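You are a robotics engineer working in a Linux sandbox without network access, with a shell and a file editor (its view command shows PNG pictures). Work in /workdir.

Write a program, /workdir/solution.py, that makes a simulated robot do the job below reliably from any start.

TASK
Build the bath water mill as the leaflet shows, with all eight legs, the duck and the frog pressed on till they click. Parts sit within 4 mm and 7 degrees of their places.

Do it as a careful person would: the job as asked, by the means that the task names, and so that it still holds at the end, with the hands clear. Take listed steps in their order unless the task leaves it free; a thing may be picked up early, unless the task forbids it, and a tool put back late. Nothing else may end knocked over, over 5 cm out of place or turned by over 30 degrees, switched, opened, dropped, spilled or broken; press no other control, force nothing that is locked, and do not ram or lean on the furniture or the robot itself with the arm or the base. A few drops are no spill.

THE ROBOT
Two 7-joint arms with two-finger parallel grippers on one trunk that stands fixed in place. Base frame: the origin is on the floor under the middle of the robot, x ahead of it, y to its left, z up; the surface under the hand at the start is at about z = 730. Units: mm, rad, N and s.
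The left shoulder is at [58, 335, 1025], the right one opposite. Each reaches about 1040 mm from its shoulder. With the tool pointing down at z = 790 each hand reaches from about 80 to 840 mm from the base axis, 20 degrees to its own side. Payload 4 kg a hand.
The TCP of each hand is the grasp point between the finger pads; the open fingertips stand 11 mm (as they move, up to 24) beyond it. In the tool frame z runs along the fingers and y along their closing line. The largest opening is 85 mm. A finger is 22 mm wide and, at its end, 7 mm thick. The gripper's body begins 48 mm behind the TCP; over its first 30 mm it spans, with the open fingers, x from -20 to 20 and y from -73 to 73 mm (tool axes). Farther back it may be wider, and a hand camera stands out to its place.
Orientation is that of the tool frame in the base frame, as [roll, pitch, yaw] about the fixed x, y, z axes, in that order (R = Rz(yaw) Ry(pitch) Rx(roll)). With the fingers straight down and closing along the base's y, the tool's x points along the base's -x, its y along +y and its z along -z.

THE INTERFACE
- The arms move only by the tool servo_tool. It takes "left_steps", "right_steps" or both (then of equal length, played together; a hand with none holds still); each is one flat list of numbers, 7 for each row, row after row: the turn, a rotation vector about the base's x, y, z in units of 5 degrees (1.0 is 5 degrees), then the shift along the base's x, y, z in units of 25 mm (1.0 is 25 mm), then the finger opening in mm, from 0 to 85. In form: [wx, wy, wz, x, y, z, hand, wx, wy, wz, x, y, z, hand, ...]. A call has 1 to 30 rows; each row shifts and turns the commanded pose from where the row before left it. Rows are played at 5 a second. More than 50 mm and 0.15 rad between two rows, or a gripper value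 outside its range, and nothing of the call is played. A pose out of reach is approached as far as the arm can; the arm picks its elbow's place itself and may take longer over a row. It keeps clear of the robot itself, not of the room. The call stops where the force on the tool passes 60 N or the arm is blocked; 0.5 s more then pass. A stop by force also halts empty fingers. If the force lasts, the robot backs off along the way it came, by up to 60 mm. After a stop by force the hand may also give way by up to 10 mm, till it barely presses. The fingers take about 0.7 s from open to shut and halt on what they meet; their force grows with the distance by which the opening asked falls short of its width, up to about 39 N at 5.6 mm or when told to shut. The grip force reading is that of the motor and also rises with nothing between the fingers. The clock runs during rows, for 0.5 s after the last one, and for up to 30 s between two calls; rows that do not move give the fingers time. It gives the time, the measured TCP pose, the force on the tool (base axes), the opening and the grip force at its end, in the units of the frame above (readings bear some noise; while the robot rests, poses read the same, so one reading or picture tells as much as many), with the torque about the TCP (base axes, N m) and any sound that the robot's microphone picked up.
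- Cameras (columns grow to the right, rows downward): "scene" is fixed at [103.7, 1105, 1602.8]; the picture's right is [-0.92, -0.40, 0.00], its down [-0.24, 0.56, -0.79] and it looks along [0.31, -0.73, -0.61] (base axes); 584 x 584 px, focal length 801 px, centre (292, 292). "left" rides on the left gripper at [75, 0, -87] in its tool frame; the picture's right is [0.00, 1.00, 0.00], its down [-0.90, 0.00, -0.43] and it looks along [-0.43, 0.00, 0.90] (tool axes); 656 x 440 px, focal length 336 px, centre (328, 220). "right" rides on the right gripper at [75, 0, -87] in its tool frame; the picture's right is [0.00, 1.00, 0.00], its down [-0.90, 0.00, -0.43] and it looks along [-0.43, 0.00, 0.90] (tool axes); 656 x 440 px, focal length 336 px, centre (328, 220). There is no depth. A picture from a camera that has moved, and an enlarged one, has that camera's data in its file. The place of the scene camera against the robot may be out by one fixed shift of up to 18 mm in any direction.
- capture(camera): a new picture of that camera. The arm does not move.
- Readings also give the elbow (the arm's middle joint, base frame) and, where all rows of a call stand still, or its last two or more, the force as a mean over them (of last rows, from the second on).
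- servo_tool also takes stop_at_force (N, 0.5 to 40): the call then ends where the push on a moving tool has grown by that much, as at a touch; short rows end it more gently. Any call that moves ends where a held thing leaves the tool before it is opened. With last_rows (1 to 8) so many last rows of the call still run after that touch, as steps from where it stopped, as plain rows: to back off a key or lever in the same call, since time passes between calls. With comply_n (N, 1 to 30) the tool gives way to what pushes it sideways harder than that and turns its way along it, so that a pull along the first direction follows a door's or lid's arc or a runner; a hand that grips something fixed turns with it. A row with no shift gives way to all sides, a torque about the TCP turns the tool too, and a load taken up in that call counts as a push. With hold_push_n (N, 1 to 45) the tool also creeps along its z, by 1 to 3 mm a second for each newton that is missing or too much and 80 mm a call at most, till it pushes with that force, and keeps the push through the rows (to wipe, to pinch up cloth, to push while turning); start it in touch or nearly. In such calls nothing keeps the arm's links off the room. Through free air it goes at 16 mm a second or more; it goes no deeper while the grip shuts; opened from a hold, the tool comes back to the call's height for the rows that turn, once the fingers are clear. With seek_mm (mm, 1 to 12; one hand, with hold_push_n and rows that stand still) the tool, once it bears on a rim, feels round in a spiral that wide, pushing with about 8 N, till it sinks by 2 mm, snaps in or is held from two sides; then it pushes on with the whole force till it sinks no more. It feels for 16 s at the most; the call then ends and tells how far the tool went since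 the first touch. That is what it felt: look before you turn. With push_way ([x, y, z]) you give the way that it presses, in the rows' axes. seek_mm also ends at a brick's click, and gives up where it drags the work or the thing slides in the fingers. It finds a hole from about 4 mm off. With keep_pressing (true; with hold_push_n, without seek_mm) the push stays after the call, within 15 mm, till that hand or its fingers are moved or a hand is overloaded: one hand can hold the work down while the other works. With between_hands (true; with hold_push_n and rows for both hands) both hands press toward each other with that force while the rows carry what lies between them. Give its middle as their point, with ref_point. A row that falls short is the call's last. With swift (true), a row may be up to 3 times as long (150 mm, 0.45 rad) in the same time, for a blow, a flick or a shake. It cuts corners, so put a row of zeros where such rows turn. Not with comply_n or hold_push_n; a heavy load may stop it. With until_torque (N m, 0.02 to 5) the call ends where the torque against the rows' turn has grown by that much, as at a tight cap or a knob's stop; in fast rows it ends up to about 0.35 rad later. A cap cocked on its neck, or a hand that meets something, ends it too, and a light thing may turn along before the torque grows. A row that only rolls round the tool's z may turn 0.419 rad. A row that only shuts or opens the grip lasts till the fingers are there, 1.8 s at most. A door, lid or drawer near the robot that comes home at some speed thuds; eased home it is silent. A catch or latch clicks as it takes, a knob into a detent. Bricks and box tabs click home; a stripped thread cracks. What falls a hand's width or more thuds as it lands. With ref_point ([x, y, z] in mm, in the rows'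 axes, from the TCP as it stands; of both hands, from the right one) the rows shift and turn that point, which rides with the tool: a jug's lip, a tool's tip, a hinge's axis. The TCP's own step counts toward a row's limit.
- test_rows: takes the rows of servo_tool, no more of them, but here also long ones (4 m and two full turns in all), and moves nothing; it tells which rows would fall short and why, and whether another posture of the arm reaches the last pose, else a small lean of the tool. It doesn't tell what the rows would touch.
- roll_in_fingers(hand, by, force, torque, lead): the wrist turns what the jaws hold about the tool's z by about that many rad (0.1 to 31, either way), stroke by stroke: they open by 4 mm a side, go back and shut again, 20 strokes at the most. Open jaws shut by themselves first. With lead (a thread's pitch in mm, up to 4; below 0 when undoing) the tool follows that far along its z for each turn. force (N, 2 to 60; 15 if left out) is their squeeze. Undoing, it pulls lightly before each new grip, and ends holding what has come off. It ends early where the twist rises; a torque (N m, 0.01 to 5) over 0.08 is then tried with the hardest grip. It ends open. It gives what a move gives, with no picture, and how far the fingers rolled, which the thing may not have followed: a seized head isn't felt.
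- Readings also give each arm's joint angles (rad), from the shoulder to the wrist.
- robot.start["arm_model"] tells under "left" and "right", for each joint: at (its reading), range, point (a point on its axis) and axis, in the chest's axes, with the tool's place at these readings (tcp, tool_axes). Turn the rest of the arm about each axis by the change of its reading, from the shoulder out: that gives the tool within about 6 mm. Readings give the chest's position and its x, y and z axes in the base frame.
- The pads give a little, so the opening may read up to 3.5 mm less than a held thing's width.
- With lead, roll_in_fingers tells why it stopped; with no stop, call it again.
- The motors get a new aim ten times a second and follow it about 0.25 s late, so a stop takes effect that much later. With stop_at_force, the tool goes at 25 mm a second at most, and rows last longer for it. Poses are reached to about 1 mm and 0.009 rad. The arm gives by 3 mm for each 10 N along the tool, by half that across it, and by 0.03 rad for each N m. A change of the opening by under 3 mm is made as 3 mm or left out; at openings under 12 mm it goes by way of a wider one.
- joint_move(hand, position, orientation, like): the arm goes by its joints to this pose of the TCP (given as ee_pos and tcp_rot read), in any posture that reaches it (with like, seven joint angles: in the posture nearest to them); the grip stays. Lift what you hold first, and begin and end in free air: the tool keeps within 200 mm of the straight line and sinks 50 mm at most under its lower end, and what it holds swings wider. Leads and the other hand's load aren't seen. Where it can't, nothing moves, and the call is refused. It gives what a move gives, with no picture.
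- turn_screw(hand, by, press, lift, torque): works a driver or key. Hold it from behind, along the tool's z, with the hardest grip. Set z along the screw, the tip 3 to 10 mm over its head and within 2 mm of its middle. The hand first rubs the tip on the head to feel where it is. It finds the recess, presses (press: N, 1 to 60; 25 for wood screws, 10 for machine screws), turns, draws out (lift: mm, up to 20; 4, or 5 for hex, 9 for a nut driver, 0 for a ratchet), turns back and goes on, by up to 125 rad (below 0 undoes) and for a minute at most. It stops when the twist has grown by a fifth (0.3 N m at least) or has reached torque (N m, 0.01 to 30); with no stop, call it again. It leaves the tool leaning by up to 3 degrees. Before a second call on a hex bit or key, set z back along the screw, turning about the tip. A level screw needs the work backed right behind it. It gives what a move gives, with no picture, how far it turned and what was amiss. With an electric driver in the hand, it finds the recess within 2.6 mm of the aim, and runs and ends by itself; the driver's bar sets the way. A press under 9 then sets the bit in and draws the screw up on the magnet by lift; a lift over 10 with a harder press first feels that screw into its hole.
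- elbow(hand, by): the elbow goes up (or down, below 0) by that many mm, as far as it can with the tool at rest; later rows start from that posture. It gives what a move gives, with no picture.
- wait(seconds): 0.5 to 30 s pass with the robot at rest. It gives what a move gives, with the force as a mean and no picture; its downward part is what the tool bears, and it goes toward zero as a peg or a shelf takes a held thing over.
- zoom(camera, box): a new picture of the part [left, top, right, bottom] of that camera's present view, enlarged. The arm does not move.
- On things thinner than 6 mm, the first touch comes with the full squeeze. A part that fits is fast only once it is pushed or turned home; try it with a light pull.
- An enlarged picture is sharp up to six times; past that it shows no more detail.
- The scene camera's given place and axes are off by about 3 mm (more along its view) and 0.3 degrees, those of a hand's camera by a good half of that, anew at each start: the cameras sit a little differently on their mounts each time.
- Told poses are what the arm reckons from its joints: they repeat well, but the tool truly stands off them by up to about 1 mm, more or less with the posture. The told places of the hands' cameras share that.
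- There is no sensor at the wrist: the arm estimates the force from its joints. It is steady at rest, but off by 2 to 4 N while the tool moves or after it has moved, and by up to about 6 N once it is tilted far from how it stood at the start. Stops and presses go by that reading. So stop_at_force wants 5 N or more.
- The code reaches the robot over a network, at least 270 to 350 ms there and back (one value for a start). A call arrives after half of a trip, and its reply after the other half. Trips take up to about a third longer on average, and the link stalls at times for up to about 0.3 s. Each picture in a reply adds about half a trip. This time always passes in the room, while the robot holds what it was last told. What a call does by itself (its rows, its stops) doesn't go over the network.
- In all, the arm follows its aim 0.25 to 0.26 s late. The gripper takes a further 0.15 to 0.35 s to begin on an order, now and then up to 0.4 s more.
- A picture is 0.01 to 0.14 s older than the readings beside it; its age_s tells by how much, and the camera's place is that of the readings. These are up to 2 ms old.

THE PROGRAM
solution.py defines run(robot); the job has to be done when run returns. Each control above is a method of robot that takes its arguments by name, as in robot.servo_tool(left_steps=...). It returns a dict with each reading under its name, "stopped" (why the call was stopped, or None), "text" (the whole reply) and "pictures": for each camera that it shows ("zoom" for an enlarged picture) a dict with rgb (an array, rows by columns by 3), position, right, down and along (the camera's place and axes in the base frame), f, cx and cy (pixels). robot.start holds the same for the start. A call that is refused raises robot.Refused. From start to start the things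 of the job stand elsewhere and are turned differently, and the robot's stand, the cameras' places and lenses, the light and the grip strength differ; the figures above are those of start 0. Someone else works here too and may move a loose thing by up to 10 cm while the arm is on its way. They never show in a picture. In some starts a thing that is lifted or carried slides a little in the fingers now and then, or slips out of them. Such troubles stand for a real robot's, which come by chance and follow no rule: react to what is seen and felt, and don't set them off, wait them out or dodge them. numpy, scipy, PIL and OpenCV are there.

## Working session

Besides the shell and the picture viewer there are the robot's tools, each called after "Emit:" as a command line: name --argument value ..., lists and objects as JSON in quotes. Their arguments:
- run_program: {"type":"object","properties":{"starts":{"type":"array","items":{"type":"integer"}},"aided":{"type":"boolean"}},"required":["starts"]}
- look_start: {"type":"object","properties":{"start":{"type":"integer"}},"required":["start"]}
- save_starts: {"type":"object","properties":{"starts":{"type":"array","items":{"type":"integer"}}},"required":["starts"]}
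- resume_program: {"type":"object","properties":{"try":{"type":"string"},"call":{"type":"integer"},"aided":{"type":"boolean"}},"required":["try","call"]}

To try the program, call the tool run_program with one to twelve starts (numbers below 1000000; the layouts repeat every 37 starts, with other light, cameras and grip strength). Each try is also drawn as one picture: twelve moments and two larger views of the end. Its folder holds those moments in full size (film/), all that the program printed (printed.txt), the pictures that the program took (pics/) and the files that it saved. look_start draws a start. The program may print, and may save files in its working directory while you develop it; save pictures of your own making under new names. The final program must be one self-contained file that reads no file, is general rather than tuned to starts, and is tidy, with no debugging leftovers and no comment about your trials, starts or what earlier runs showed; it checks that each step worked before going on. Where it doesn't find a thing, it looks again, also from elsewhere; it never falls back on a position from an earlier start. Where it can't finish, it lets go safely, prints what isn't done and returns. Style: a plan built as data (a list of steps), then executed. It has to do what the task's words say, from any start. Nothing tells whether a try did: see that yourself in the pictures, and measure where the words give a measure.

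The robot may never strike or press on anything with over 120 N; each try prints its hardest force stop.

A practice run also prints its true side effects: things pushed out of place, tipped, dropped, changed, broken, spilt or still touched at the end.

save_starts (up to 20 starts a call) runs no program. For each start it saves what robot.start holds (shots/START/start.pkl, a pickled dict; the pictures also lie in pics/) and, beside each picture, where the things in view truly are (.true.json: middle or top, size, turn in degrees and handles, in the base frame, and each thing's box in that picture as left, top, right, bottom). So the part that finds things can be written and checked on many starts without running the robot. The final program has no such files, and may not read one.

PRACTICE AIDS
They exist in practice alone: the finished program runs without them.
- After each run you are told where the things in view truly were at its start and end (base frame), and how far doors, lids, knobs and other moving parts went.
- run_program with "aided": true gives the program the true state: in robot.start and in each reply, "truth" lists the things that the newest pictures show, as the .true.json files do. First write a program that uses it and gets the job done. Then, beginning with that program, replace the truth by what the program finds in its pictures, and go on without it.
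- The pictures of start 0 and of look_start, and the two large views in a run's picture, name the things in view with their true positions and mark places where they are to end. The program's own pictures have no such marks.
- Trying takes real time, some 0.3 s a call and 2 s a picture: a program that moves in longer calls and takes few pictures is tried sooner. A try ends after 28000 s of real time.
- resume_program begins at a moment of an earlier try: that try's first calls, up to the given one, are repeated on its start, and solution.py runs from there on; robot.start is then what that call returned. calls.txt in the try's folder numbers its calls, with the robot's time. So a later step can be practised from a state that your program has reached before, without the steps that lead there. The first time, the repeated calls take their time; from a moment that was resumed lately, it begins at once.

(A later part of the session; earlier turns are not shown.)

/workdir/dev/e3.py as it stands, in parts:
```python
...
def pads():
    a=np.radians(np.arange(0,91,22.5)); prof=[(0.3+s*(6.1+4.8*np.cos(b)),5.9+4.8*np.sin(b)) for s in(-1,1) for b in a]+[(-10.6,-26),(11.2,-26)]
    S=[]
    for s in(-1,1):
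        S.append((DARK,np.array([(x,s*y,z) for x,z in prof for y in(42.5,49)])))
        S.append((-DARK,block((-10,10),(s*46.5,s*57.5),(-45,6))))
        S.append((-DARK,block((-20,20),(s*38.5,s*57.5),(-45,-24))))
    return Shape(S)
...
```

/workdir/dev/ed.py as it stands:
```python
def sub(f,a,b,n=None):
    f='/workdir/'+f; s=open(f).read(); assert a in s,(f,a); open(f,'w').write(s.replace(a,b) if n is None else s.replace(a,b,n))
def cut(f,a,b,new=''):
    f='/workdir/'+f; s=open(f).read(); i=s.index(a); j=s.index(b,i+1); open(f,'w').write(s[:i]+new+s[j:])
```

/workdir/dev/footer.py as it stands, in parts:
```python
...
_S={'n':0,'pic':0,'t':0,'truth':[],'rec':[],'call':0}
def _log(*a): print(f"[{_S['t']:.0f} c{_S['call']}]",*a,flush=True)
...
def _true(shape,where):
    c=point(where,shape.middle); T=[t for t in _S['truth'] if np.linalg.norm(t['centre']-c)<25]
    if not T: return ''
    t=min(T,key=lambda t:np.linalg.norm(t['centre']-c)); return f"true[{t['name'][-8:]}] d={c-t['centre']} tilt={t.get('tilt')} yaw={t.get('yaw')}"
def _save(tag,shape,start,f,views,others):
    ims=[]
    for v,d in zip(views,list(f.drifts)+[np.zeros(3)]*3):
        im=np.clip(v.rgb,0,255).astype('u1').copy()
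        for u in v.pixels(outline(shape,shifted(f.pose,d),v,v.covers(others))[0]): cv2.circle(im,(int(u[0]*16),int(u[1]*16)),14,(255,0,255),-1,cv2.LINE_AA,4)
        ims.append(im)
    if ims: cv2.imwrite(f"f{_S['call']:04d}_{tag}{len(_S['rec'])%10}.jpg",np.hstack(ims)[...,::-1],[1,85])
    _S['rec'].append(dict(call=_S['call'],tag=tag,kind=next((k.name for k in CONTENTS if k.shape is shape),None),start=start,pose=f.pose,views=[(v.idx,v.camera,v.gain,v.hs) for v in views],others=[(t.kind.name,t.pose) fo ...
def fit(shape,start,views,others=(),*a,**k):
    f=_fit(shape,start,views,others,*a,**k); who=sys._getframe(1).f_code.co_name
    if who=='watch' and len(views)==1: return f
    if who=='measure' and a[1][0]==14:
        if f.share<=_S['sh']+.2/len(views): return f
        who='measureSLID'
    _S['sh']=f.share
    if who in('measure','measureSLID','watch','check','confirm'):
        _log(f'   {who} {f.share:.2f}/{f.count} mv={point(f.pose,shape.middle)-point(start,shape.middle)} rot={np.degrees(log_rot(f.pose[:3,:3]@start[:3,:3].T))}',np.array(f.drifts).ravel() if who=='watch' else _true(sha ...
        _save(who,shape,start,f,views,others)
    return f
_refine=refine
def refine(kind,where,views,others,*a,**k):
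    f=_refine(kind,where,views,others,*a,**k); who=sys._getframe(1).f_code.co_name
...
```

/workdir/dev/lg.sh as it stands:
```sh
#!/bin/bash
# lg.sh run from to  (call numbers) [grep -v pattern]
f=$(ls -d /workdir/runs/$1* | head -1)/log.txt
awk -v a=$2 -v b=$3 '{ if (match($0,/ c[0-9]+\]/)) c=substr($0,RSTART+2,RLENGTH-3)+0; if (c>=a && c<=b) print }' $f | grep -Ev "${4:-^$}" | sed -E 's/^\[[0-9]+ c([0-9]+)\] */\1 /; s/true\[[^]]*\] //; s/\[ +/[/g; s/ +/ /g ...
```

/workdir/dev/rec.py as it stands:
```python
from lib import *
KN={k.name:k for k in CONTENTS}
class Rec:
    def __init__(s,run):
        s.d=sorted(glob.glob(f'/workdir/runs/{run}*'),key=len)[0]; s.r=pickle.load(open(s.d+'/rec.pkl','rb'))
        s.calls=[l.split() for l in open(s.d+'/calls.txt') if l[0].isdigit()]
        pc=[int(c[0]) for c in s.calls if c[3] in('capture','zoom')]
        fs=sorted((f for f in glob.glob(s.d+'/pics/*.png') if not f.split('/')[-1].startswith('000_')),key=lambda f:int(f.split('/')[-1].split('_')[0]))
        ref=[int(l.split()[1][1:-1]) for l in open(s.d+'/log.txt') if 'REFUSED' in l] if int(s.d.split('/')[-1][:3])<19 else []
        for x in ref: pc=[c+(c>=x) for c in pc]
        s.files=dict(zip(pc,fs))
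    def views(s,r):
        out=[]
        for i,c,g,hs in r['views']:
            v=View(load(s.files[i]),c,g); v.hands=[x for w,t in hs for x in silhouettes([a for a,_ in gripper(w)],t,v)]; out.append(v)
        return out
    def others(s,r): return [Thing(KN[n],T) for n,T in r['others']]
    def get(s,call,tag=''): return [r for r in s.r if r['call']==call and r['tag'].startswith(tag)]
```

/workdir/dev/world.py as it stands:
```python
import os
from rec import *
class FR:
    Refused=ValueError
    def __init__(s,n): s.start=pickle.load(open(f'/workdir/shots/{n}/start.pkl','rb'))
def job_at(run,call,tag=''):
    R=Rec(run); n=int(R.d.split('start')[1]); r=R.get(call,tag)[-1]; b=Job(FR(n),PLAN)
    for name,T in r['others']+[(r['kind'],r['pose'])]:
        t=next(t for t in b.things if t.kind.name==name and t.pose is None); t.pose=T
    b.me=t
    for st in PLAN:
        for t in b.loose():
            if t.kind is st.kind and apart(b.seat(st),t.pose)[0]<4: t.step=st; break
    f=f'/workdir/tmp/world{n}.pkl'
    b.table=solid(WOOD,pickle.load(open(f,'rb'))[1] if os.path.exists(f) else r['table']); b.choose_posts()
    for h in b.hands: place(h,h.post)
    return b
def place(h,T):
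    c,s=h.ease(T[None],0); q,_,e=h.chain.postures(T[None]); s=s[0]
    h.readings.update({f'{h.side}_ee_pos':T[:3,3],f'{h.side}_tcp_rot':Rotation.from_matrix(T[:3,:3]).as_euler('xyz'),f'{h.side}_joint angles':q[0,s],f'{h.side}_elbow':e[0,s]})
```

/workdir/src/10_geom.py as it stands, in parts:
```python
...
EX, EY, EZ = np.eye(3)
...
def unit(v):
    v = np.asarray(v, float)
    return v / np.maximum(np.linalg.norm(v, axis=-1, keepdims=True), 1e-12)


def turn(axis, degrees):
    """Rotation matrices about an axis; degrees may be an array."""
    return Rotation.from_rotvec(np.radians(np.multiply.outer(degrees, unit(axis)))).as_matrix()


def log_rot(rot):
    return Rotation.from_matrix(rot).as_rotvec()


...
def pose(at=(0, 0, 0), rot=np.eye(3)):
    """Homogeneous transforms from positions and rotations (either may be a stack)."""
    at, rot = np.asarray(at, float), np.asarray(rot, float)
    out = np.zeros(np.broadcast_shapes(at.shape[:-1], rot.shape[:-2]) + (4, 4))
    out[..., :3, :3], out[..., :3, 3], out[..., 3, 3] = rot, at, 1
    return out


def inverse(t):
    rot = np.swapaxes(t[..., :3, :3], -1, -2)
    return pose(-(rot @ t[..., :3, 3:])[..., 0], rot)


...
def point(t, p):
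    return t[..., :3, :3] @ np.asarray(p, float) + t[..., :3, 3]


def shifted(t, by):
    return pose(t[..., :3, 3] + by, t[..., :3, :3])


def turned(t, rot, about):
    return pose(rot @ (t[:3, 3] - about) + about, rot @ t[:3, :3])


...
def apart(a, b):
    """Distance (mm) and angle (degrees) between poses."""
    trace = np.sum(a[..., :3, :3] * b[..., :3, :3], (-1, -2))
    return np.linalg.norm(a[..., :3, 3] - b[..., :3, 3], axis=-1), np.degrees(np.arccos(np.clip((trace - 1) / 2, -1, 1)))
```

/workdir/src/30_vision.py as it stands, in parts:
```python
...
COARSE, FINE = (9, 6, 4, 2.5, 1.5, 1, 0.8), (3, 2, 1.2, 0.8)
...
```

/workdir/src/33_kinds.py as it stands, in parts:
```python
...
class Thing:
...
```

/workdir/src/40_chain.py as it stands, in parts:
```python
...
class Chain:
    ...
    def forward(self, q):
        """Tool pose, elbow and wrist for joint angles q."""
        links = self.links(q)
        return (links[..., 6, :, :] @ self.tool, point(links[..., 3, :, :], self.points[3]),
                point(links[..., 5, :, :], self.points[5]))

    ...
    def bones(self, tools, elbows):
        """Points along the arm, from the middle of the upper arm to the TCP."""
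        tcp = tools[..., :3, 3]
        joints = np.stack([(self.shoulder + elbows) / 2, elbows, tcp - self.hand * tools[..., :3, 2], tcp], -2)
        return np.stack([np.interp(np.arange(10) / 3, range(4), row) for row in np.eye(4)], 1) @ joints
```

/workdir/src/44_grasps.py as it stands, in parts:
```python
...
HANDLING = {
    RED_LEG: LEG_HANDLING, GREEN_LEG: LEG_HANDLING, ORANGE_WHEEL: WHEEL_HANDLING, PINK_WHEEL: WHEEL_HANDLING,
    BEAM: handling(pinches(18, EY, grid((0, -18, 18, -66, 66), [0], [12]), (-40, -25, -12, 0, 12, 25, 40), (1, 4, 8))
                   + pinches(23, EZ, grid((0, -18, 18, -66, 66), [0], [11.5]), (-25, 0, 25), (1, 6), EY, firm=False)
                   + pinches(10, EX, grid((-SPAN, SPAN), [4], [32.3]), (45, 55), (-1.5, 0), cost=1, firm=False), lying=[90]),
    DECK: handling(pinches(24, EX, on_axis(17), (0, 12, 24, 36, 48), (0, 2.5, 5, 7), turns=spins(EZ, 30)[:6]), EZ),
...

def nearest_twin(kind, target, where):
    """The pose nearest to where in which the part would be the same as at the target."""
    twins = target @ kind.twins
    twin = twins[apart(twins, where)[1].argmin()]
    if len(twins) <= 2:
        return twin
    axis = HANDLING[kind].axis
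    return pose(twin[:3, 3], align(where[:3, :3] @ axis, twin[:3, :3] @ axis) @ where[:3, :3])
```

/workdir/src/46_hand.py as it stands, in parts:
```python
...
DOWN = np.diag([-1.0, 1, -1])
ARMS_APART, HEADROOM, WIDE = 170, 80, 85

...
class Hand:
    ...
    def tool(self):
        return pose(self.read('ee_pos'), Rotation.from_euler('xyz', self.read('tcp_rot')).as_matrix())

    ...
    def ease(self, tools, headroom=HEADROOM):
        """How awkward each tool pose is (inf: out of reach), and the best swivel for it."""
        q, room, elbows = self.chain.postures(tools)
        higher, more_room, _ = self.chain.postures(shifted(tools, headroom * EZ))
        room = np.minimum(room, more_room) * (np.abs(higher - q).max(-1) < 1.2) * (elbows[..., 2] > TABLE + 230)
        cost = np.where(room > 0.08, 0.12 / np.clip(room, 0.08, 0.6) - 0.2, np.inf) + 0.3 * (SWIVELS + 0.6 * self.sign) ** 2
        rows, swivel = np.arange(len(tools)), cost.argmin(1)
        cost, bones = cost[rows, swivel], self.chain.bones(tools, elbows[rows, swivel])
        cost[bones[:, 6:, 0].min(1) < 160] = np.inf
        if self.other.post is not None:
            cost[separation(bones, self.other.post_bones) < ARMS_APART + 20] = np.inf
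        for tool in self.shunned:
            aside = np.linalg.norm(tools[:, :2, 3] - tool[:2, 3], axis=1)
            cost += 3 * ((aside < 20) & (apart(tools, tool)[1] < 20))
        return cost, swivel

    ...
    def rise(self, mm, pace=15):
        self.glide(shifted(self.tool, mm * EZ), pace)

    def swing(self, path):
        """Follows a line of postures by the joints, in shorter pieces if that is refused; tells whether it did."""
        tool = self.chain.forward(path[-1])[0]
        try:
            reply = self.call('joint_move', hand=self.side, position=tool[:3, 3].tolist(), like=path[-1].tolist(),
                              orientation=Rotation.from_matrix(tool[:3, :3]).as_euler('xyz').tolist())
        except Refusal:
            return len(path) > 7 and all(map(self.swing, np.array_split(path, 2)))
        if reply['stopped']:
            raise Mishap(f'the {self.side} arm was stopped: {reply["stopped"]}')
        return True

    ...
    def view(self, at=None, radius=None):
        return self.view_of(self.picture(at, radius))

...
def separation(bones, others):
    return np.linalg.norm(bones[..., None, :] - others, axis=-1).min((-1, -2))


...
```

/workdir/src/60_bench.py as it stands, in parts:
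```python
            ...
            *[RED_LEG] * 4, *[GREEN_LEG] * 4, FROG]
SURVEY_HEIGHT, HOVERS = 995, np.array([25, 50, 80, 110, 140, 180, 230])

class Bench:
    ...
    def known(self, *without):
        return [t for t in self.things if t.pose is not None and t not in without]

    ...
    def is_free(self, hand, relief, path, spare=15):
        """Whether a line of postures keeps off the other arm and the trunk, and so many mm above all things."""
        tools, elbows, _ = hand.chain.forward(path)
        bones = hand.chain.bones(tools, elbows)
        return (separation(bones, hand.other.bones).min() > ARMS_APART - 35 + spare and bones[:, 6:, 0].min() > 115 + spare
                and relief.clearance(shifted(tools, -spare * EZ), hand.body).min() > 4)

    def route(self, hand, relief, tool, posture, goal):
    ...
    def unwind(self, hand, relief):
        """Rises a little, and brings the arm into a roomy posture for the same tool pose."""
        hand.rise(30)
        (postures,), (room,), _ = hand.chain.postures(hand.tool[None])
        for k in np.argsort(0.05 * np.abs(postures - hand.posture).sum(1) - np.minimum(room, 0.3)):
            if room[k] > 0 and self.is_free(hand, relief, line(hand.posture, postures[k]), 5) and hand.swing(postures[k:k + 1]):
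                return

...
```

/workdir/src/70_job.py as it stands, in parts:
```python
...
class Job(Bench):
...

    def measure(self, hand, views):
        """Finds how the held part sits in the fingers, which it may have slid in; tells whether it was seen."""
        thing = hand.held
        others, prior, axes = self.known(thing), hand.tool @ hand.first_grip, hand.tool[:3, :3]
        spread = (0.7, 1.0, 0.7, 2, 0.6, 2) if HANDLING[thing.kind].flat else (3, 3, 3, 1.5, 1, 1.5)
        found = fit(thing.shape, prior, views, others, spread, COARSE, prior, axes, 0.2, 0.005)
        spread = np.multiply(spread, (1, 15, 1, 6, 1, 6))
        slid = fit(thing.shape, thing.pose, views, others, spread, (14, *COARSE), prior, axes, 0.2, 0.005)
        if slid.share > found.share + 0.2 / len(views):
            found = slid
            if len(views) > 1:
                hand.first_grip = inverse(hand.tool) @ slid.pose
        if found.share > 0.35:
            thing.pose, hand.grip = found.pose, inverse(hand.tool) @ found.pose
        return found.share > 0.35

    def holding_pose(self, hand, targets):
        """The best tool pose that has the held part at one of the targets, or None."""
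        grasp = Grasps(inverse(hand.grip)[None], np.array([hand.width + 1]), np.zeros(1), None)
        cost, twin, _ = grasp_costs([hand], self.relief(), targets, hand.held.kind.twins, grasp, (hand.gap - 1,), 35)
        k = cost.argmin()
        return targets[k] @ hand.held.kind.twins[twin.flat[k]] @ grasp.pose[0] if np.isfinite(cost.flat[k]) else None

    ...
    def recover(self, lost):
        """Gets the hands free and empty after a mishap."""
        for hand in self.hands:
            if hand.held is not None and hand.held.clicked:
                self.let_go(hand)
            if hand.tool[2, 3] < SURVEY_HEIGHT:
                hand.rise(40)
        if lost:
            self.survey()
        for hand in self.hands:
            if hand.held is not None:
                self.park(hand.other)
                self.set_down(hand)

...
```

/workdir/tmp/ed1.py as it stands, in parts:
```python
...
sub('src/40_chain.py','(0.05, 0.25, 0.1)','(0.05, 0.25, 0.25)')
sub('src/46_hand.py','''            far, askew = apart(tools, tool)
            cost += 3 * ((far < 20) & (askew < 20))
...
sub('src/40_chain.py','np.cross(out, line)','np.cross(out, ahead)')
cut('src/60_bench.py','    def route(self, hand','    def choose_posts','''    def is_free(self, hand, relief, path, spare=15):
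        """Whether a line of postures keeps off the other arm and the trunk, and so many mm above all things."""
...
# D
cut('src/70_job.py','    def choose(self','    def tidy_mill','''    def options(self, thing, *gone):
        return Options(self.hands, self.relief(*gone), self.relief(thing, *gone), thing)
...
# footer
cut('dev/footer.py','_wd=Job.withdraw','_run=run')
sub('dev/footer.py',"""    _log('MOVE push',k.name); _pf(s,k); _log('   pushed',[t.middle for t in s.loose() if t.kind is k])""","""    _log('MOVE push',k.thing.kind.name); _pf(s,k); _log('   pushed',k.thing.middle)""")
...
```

View /workdir/tmp/b.png

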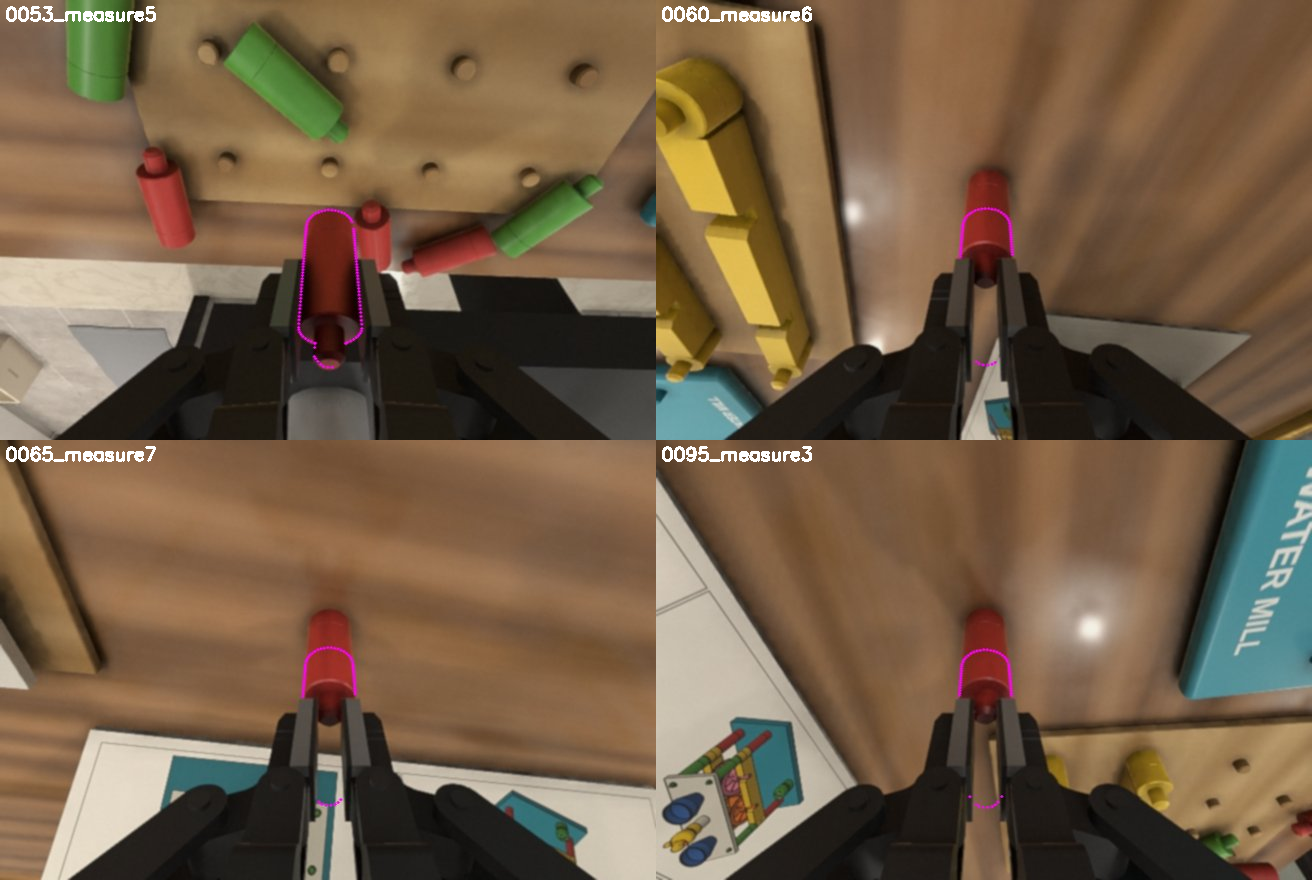

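View /workdir/tmp/a.png

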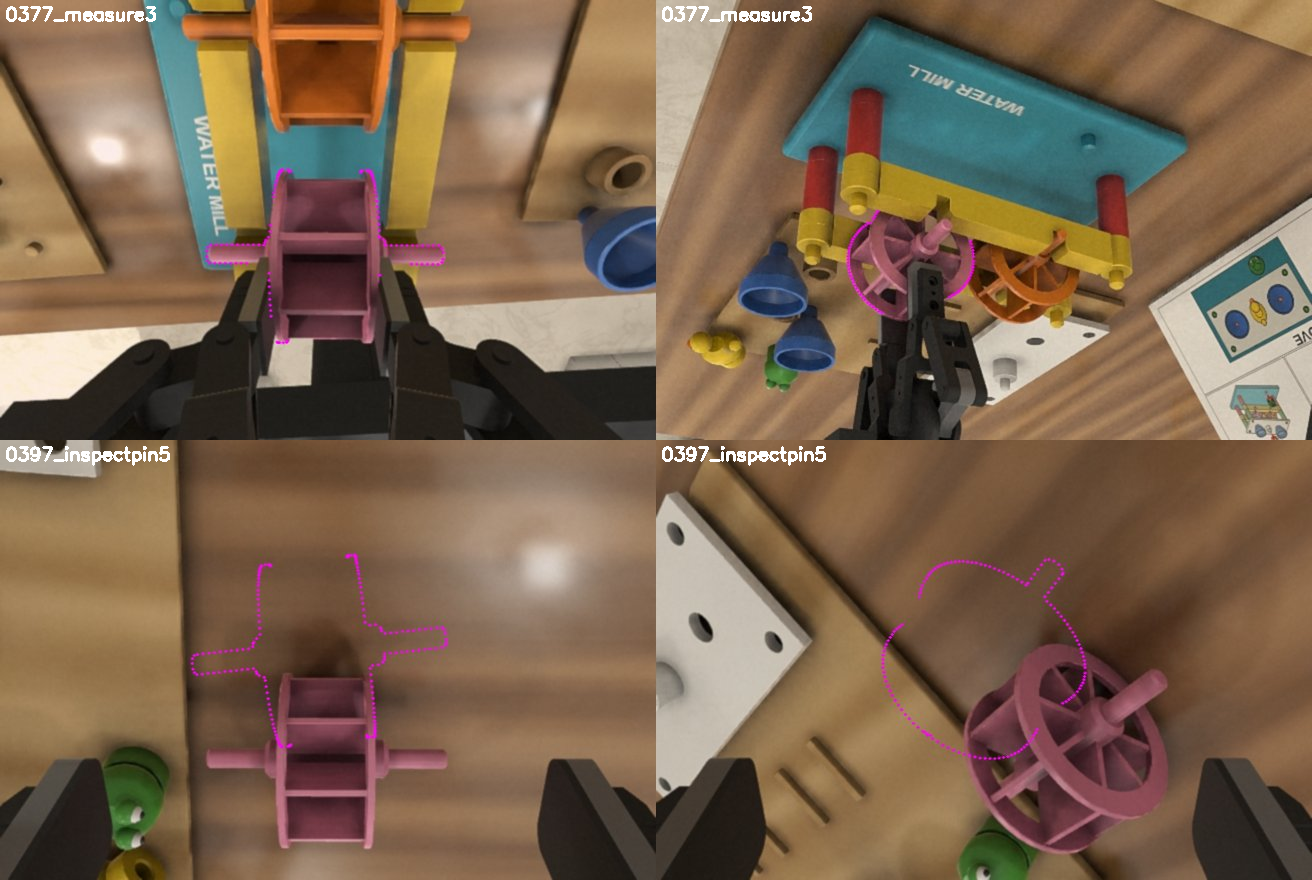

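```bash
cd /workdir && W=150 dev/lg.sh 019_start14 505 528 "watch|via 0" | tail -9; sed -n '519,531p' runs/019_start14/calls.txt | tr '\n' ';' | cut -c1-400; echo; cd dev; cat > o8.py <<'E'
from world import *
R=Rec('019_start14'); r=[r for r in R.r if r['call']<=527 and r['kind']][-1]; b=job_at('019_start14',r['call'],r['tag']); L,Rt=b.hands
print('post',L.post[:3,3],rpy(L.post)); print(L.post_bones[[0,3,6,9]])
print([ (w,t[:3,3]) for w,t in r['views'][-1][3]])
q=np.array([1.13, 1.04, -0.57, 1.09, 1.65, 1.15, -1.27]); T,e,w=Rt.chain.forward(q); B=Rt.chain.bones(T,e); print(B[[0,3,6,9]],rpy(T))
D=np.linalg.norm(B[:,None]-L.post_bones,axis=-1); print(D.min(),np.unravel_index(D.argmin(),D.shape))
E
python o8.py; ls ../runs/019_start14/film | head -20
```

```text
506 let go at [654.4 135.8 860.6] F [0.3 1.9 3.4] part [96 55.1 90.5]
514 check 0.60/237 mv=[0.3 -0.7 0.8] rot=[0.2 -0.4 -0.6] d=[-1.1 -0.5 -0.6] tilt=0 yaw=85.0
514 check 0.54/185 mv=[-1.7 -0.8 -1.9] rot=[-1.9 -0.1 0.5] d=[-1.6 0.3 -2.4] tilt=11 yaw=164.0
514 check 0.54/181 mv=[0.5 0.5 -2.4] rot=[-1 0.1 0.2] d=[-0.7 0.5 -2.7] tilt=2 yaw=-16.0
514 DONE green leg local [95.7 55.6 90.3] err [1.1 0.4] todo 8 cpu 98 real 808
524 inspect-refine green leg 0.97/247 mv=[0.6 0.3 -1 ] turn=5 z=[-0.81, -0.59, 0.01] d=[0.5 -1.1 -1.2] tilt=90 yaw=-54.0
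524 MOVE green leg: left green leg at [512.5 392.9 747.8] z0.0 cost 2.7 w21 gap 10.0 tilt 24 lean 65 rest None
527 UNWIND right [1.13, 1.09, -0.55, 1.13, 1.72, 1.13, -1.39] [424.5 373.9 909.7]
528 UNWIND right [1.13, 1.05, -0.56, 1.12, 1.68, 1.14, -1.33] [424.6 372.5 939.8]
519 959.7 s joint_move;520 960.7 s servo_tool;521 961.0 s zoom;522 964.2 s joint_move;523 965.2 s servo_tool;524 965.5 s zoom;525 967.7 s servo_tool;526 969.1 s servo_tool;527 970.3 s joint_move;528 972.5 s servo_tool;529 974.6 s servo_tool;530 977.2 s servo_tool;531 979.4 s servo_tool;

post [ 385.14  429.84 1064.89] [180.   34.5 115. ]
[[  33.08  445.57 1201.33]
 [   3.69  556.22 1377.87]
 [ 311.05  588.74 1319.93]
 [ 385.14  429.84 1064.89]]
[(85, array([426. , 371.3, 823.5])), (85, array([ 387.5,  428.3, 1063.9]))]
[[ 140.92 -170.35 1132.75]
 [ 219.9    -5.82 1240.71]
 [ 182.37  279.77 1114.7 ]
 [ 427.22  372.    949.37]] [140.3 -46.1  69.7]
114.28181312621265 (np.int64(8), np.int64(9))
00_0s.png
01_86s.png
02_125s.png
03_202s.png
04_289s.png
05_446s.png
06_615s.png
07_904s.png
08_1058s.png
09_1306s.png
10_1529s.png
11_1866s.png
```

```bash
cd /workdir && python - <<'E'
import sys; sys.path.insert(0,'dev')
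from ed import *
sub('src/46_hand.py',"cost[separation(bones, self.other.post_bones) < ARMS_APART + 20] = np.inf","cost[separation(bones + 50 * EZ, self.other.post_bones) < ARMS_APART + 10] = np.inf")
sub('src/60_bench.py','''        bones = hand.chain.bones(tools, elbows)
        return (separation(bones, hand.other.bones).min() > ARMS_APART - 35 + spare and bones[:, 6:, 0].min() > 115 + spare
''','''        bones = hand.chain.bones(tools, elbows)
        least = min(ARMS_APART - 35 + spare, separation(hand.bones, hand.other.bones) - 5)
        return (separation(bones, hand.other.bones).min() > least and bones[:, 6:, 0].min() > 115 + spare
''')
sub('src/60_bench.py','''        hand.rise(30)
        (postures,)''','''        hand.back_off(30)
        (postures,)''')
sub('src/46_hand.py','''    def swing(self''','''    def back_off(self, mm):
        """Rises, unless the hand is high already or the other arm is over it."""
        if self.tool[2, 3] < HIGH and separation(self.bones + mm * EZ, self.other.bones) > ARMS_APART - 20:
            self.rise(mm)

    def swing(self''')
sub('src/46_hand.py','ARMS_APART, HEADROOM, WIDE = 170, 80, 85','ARMS_APART, HEADROOM, HIGH, WIDE = 170, 80, 995, 85')
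sub('src/60_bench.py','SURVEY_HEIGHT, HOVERS = 995, np.array','HOVERS = np.array')
sub('src/60_bench.py','SURVEY_HEIGHT','HIGH')
cut('src/70_job.py','            if hand.tool[2, 3] < SURVEY_HEIGHT:','        if lost:','''            hand.back_off(40)
            if hand.held is not None:
                self.measure(hand, [hand.view()])
''')
cut('src/70_job.py','    def measure(self','    def holding_pose','''    def measure(self, hand, views):
        """Finds how the held part sits in the fingers, which it may have slid in; tells whether it was seen."""
        thing = hand.held
        found, slid = fit_in_hand(thing, hand.tool, hand.first_grip, views, self.known(thing))
        if found.share < 0.25:
            return False
        thing.pose, hand.grip = found.pose, inverse(hand.tool) @ found.pose
        if slid and len(views) > 1:
            hand.first_grip = hand.grip
        return True

''')
sub('src/44_grasps.py','''def nearest_twin(''','''def fit_in_hand(thing, tool, grip, views, others):
    """The fit of a part that was gripped so, and whether it has slid from there between the pads."""
    spread = np.array((0.7, 1.0, 0.7, 2, 0.6, 2) if HANDLING[thing.kind].flat else (3, 3, 3, 1.5, 1, 1.5))
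    axes = tool[:3, :3]
    kept = fit(thing.shape, tool @ grip, views, others, spread, COARSE, None, axes, 0.2, 0.005)
    down = unit(axes[1 - 1 + 1, 1] * 0 + axes[2, 1] * axes[:, 1] - EZ)
    far = [shifted(thing.pose, mm * way) for way in (down, axes[:, 2]) for mm in (15, 30)]
    far += [turned(thing.pose, turn(axes[:, 1], degrees), point(tool, 15 * EZ)) for degrees in (-30, 30)]
    best, needed = kept, kept.share + 0.2 / len(views)
    for start, handicap in [(thing.pose, 0)] + [(start, 0.1) for start in far]:
        found = fit(thing.shape, start, views, others, spread * (1, 15, 1, 6, 1, 6), (14, *COARSE), None, axes, 0.2, 0.005)
        if found.share - handicap > needed:
            best, needed = found, found.share - handicap
    return best, best is not kept


def nearest_twin(''')
sub('src/44_grasps.py',"unit(axes[1 - 1 + 1, 1] * 0 + axes[2, 1] * axes[:, 1] - EZ)","unit(axes[2, 1] * axes[:, 1] - EZ)")
cut('dev/footer.py',"    if who=='measure' and a[1][0]==14:","    _S['sh']=f.share")
sub('dev/footer.py',"_refine=refine\n","""_fih=fit_in_hand
def fit_in_hand(thing,tool,grip,views,others):
    f,slid=_fih(thing,tool,grip,views,others); who='measure'+'SLID'*slid; start=tool@grip; shape=thing.shape
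    _log(f'   {who} {f.share:.2f}/{f.count} mv={point(f.pose,shape.middle)-point(start,shape.middle)} rot={np.degrees(log_rot(f.pose[:3,:3]@start[:3,:3].T))}',_true(shape,f.pose))
    _save(who,shape,start,f,views,others); return f,slid
_refine=refine
""")
E
cd dev; cat > o9.py <<'E'
from world import *
for run in sys.argv[1:]:
    R=Rec(run); n=0; t0=time.time()
    for r in [r for r in R.r if r['tag']=='measure']:
        V=R.views(r); tool=r['views'][0][3][0][1]; t=Thing(KN[r['kind']],r['start']); n+=1
        f,s=fit_in_hand(t,tool,inverse(tool)@r['start'],V,R.others(r))
        if s: print(run[4:],r['call'],r['kind'],len(V),f'{f.share:.2f}/{f.count}',point(f.pose,t.shape.middle)-point(r['pose'],t.shape.middle),apart(f.pose,r['pose'])[1].round(),'(was slid)' if R.get(r['call'],'measureSLID') else '')
    print(run,n,round(time.time()-t0))
E
(timeout 560 python o9.py 019_start20 019_start41 019_start43 019_start24 > ../tmp/o1.txt &) ; timeout 560 python o9.py 019_start14 019_start39 019_start45 019_start47 > ../tmp/o2.txt; sleep 15; cat ../tmp/o1.txt ../tmp/o2.txt
```

```text
start20 60 red leg 1 0.90/100 [  0.51  -1.17 -31.25] 2.0 
start20 65 red leg 1 0.91/100 [  0.41  -0.03 -31.18] 0.0 
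start20 70 red leg 1 0.90/105 [  0.17   0.35 -34.36] 3.0 
start20 75 red leg 1 0.87/108 [  0.12   0.01 -32.92] 2.0 
start20 80 red leg 1 0.88/100 [ -0.16  -0.42 -31.41] 2.0 
start20 85 red leg 1 0.94/102 [  0.15   0.35 -30.83] 1.0 
start20 90 red leg 1 0.85/107 [ -0.38  -0.47 -34.86] 1.0 
start20 95 red leg 1 0.95/101 [  0.17   1.42 -34.41] 2.0 
start20 163 red leg 1 0.88/97 [-0.12  0.07 -1.53] 4.0 (was slid)
start20 195 red leg 2 0.63/171 [-1.36 -0.46 -2.67] 1.0 
019_start20 91 20
start41 159 red leg 2 0.58/166 [-0.01 -0.54  0.75] 2.0 
019_start41 84 21
start43 504 green leg 2 0.88/144 [ 0.22  1.43 -0.58] 5.0 (was slid)
start43 507 green leg 2 0.83/145 [ 0.14  0.82 -0.2 ] 2.0 
019_start43 77 22
start24 762 hopper 1 0.77/39 [-5.24 -1.26 15.01] 39.0 
019_start24 81 20
start14 65 red leg 2 0.66/135 [ 0.04  0.15 -0.39] 2.0 (was slid)
start14 691 green leg 2 0.68/151 [-0.09  0.24 -0.48] 2.0 
start14 694 green leg 2 0.59/155 [ 0.08  0.66 -0.63] 3.0 
start14 755 green leg 1 0.85/105 [-13.38   0.82  -0.83] 16.0 
019_start14 81 20
start39 58 red leg 1 0.87/96 [ 0.76  1.23 -2.82] 7.0 
start39 65 red leg 2 0.69/143 [ 1.38  1.11 -2.05] 5.0 
019_start39 86 22
start45 74 red leg 2 0.52/169 [6.17 3.63 0.58] 29.0 
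start45 178 red leg 1 0.88/107 [-0.5  -0.41 -7.78] 10.0 (was slid)
start45 184 red leg 2 0.95/172 [3.23 0.71 0.21] 12.0 (was slid)
start45 439 orange wheel 1 0.74/90 [  2.44  17.38 -30.17] 1.0 (was slid)
start45 444 orange wheel 2 0.57/173 [-26.84  18.67 -11.68] 29.0 (was slid)
019_start45 78 23
start47 59 red leg 2 0.63/127 [-0.1  -0.11 -0.13] 1.0 
start47 207 red leg 1 0.76/111 [ 8.21 -0.7  -6.88] 22.0 
start47 211 red leg 1 0.79/89 [ 0.33 -5.11 -8.83] 13.0 
start47 607 green leg 1 0.86/106 [ 2.11  1.2  -7.91] 29.0 
019_start47 76 20
```

```bash
cd /workdir; ls; wc -l src/*; cat build.sh; cat src/44_grasps*
```

```text
build.sh
dev
old
ortho.py
pics
runs
sheet.py
shots
solution.py
src
start0
stats.py
tmp
   94 src/10_geom.py
  175 src/20_shapes.py
  245 src/30_vision.py
   62 src/33_kinds.py
  182 src/35_search.py
   71 src/40_chain.py
   71 src/42_relief.py
  103 src/44_grasps.py
  178 src/46_hand.py
  132 src/50_planner.py
  263 src/60_bench.py
  353 src/70_job.py
 1929 total
#!/bin/bash
# build.sh [dev [extra.py]]
cd /workdir
python - "$@" <<'P'
import glob,sys
s=''.join(open(f).read().rstrip('\n')+'\n\n\n' for f in sorted(glob.glob('src/*.py'))).rstrip('\n')+'\n'
if len(sys.argv)>1:
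    for f in sys.argv[2:]: s+=open(f).read()
    s+=open('dev/footer.py').read()
open('solution.py','w').write(s); compile(s,'solution.py','exec'); print(s.count('\n'),'lines')
P
# ---------------------------------------------------------------- ways to hold the parts

Grasps = namedtuple('Grasps', 'pose width cost firm')
Handling = namedtuple('Handling', 'grasps axis rests rise flat')


def pinches(width, close, spots, leans, depths, toward=-EZ, turns=ONCE, cost=0.0, firm=True):
    """Tool poses in a part's frame. The fingers point along toward, leant about their closing line, and their tips
    pass a spot by some depth. Later spots cost more. Only a firm grasp serves to fit the part."""
    found = []
    for (k, spot), lean, depth, y, t in itertools.product(enumerate(spots), leans, depths, (close, -close), turns):
        z = turn(close, lean) @ toward
        tool = t @ pose(spot + (depth - tip(width)) * z, np.array([np.cross(y, z), y, z]).T)
        found.append((tool, width, cost + 0.15 * k + 0.15 * (max(depths) - depth), firm))
    return found


def handling(found, axis=None, lying=(), rise=15, flat=True):
    """axis: the grasps go all round it. lying: leans about x at which the part rests, besides upright.
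    rise: how far above its seat the part is still free of it. flat: the pads square it up."""
    return Handling(Grasps(*map(np.array, zip(*found))), axis, turn(EX, np.array([0, *lying])), rise, flat)


def on_axis(*heights):
    return np.outer(heights, EZ)


def duck_pinches(spin):
    """Grasps across the oval body of a duck that has toppled."""
    close = turn(EZ, spin) @ EX
    return pinches(2 * round(np.linalg.norm(close * (21.6, 16.2, 0))), close, on_axis(21), (50, 60, 72, 90, 125), (3.5, 7), firm=False)


LEG_HANDLING = handling(
    pinches(21, EX, on_axis(34, 41), (0, 15, 30), (8,))
    + pinches(21, EX, on_axis(30, 38, 22, 45, 14), (35, 45, 55, 65), (1.5, 4, 7))
    + pinches(21, EX, on_axis(26, 38, 14, 47, 3), (75, 90, 110, 130, 155), (4, 7.5), firm=False)
    + pinches(61, EZ, on_axis(30.5), (0,), (6, 8.5), EY, cost=1, firm=False), EZ, [90])
WHEEL_HANDLING = handling(
    pinches(36, EY, on_axis(22), (0,), (2, 7))
    + pinches(72, EX, [16.7 * EY], (-30, -45, -60), (8,), cost=1, firm=False), EY, rise=18)
HANDLING = {
    RED_LEG: LEG_HANDLING, GREEN_LEG: LEG_HANDLING, ORANGE_WHEEL: WHEEL_HANDLING, PINK_WHEEL: WHEEL_HANDLING,
    BEAM: handling(pinches(18, EY, grid((0, -18, 18, -66, 66), [0], [12]), (-40, -25, -12, 0, 12, 25, 40), (1, 4, 8))
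                   + pinches(23, EZ, grid((0, -18, 18, -66, 66), [0], [11.5]), (-25, 0, 25), (1, 6), EY, firm=False)
                   + pinches(10, EX, grid((-SPAN, SPAN), [4], [32.3]), (45, 55), (-1.5, 0), cost=1, firm=False), lying=[90]),
    DECK: handling(pinches(24, EX, on_axis(17), (0, 12, 24, 36, 48), (0, 2.5, 5, 7), turns=spins(EZ, 30)[:6]), EZ),
    HOPPER: handling(pinches(54, EX, on_axis(45), (0, 15, 30, 45), (8, 12))
                     + pinches(54, EX, on_axis(45), (60, 75, 95, 115, 135), (2, 6, 10), firm=False), EZ, [67], 19),
    FROG: handling(pinches(34, EX, on_axis(21), (0, 14, 18, 23, 30), (7,), turns=spins(EZ, 20))
                   + pinches(34, EX, on_axis(21), (42, 58, 90, 125), (8,), turns=spins(EZ, 30), firm=False), EZ, [90], flat=False),
    DUCK: handling(pinches(32, EY, on_axis(22), (-45, -30, -15, 0, 15, 30, 45), (3, 5, 9))
                   + [grasp for spin in range(0, 360, 15) for grasp in duck_pinches(spin)], None, [90, -90], flat=False),
}


def levelling(kind, where):
    """The turn about a round part's axis that lays its x level."""
    axis = HANDLING[kind].axis
    turns = ONCE if axis is None else spins(axis, 1)
    return turns[np.abs((where @ turns)[:, 2, 0]).argmin()]


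def pinched(kind, grip, meant):
    """A part's pose in the tool frame once the fingers have centred it and squared it up as the grasp meant."""
    where = grip
    if HANDLING[kind].flat:
        axis = HANDLING[kind].axis
        side = meant[1, :3]
        if axis is not None and abs(side @ axis) < 0.5:
            along = grip[:3, :3] @ axis
            where = turned(grip, align(along, along * (1, 0, 1)), 20 * EZ)
        else:
            where = turned(grip, align(grip[:3, :3] @ side, EY), 20 * EZ)
    return shifted(where, (point(meant, kind.shape.middle) - point(where, kind.shape.middle)) * EY)


def fit_in_hand(thing, tool, grip, views, others):
    """The fit of a part that was gripped so, and whether it has slid from there between the pads."""
    spread = np.array((0.7, 1.0, 0.7, 2, 0.6, 2) if HANDLING[thing.kind].flat else (3, 3, 3, 1.5, 1, 1.5))
    axes = tool[:3, :3]
    kept = fit(thing.shape, tool @ grip, views, others, spread, COARSE, None, axes, 0.2, 0.005)
    down = unit(axes[2, 1] * axes[:, 1] - EZ)
    far = [shifted(thing.pose, mm * way) for way in (down, axes[:, 2]) for mm in (15, 30)]
    far += [turned(thing.pose, turn(axes[:, 1], degrees), point(tool, 15 * EZ)) for degrees in (-30, 30)]
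    best, needed = kept, kept.share + 0.2 / len(views)
    for start, handicap in [(thing.pose, 0)] + [(start, 0.1) for start in far]:
        found = fit(thing.shape, start, views, others, spread * (1, 15, 1, 6, 1, 6), (14, *COARSE), None, axes, 0.2, 0.005)
        if found.share - handicap > needed:
            best, needed = found, found.share - handicap
    return best, best is not kept


def nearest_twin(kind, target, where):
    """The pose nearest to where in which the part would be the same as at the target."""
    twins = target @ kind.twins
    twin = twins[apart(twins, where)[1].argmin()]
    if len(twins) <= 2:
        return twin
    axis = HANDLING[kind].axis
    return pose(twin[:3, 3], align(where[:3, :3] @ axis, twin[:3, :3] @ axis) @ where[:3, :3])
```

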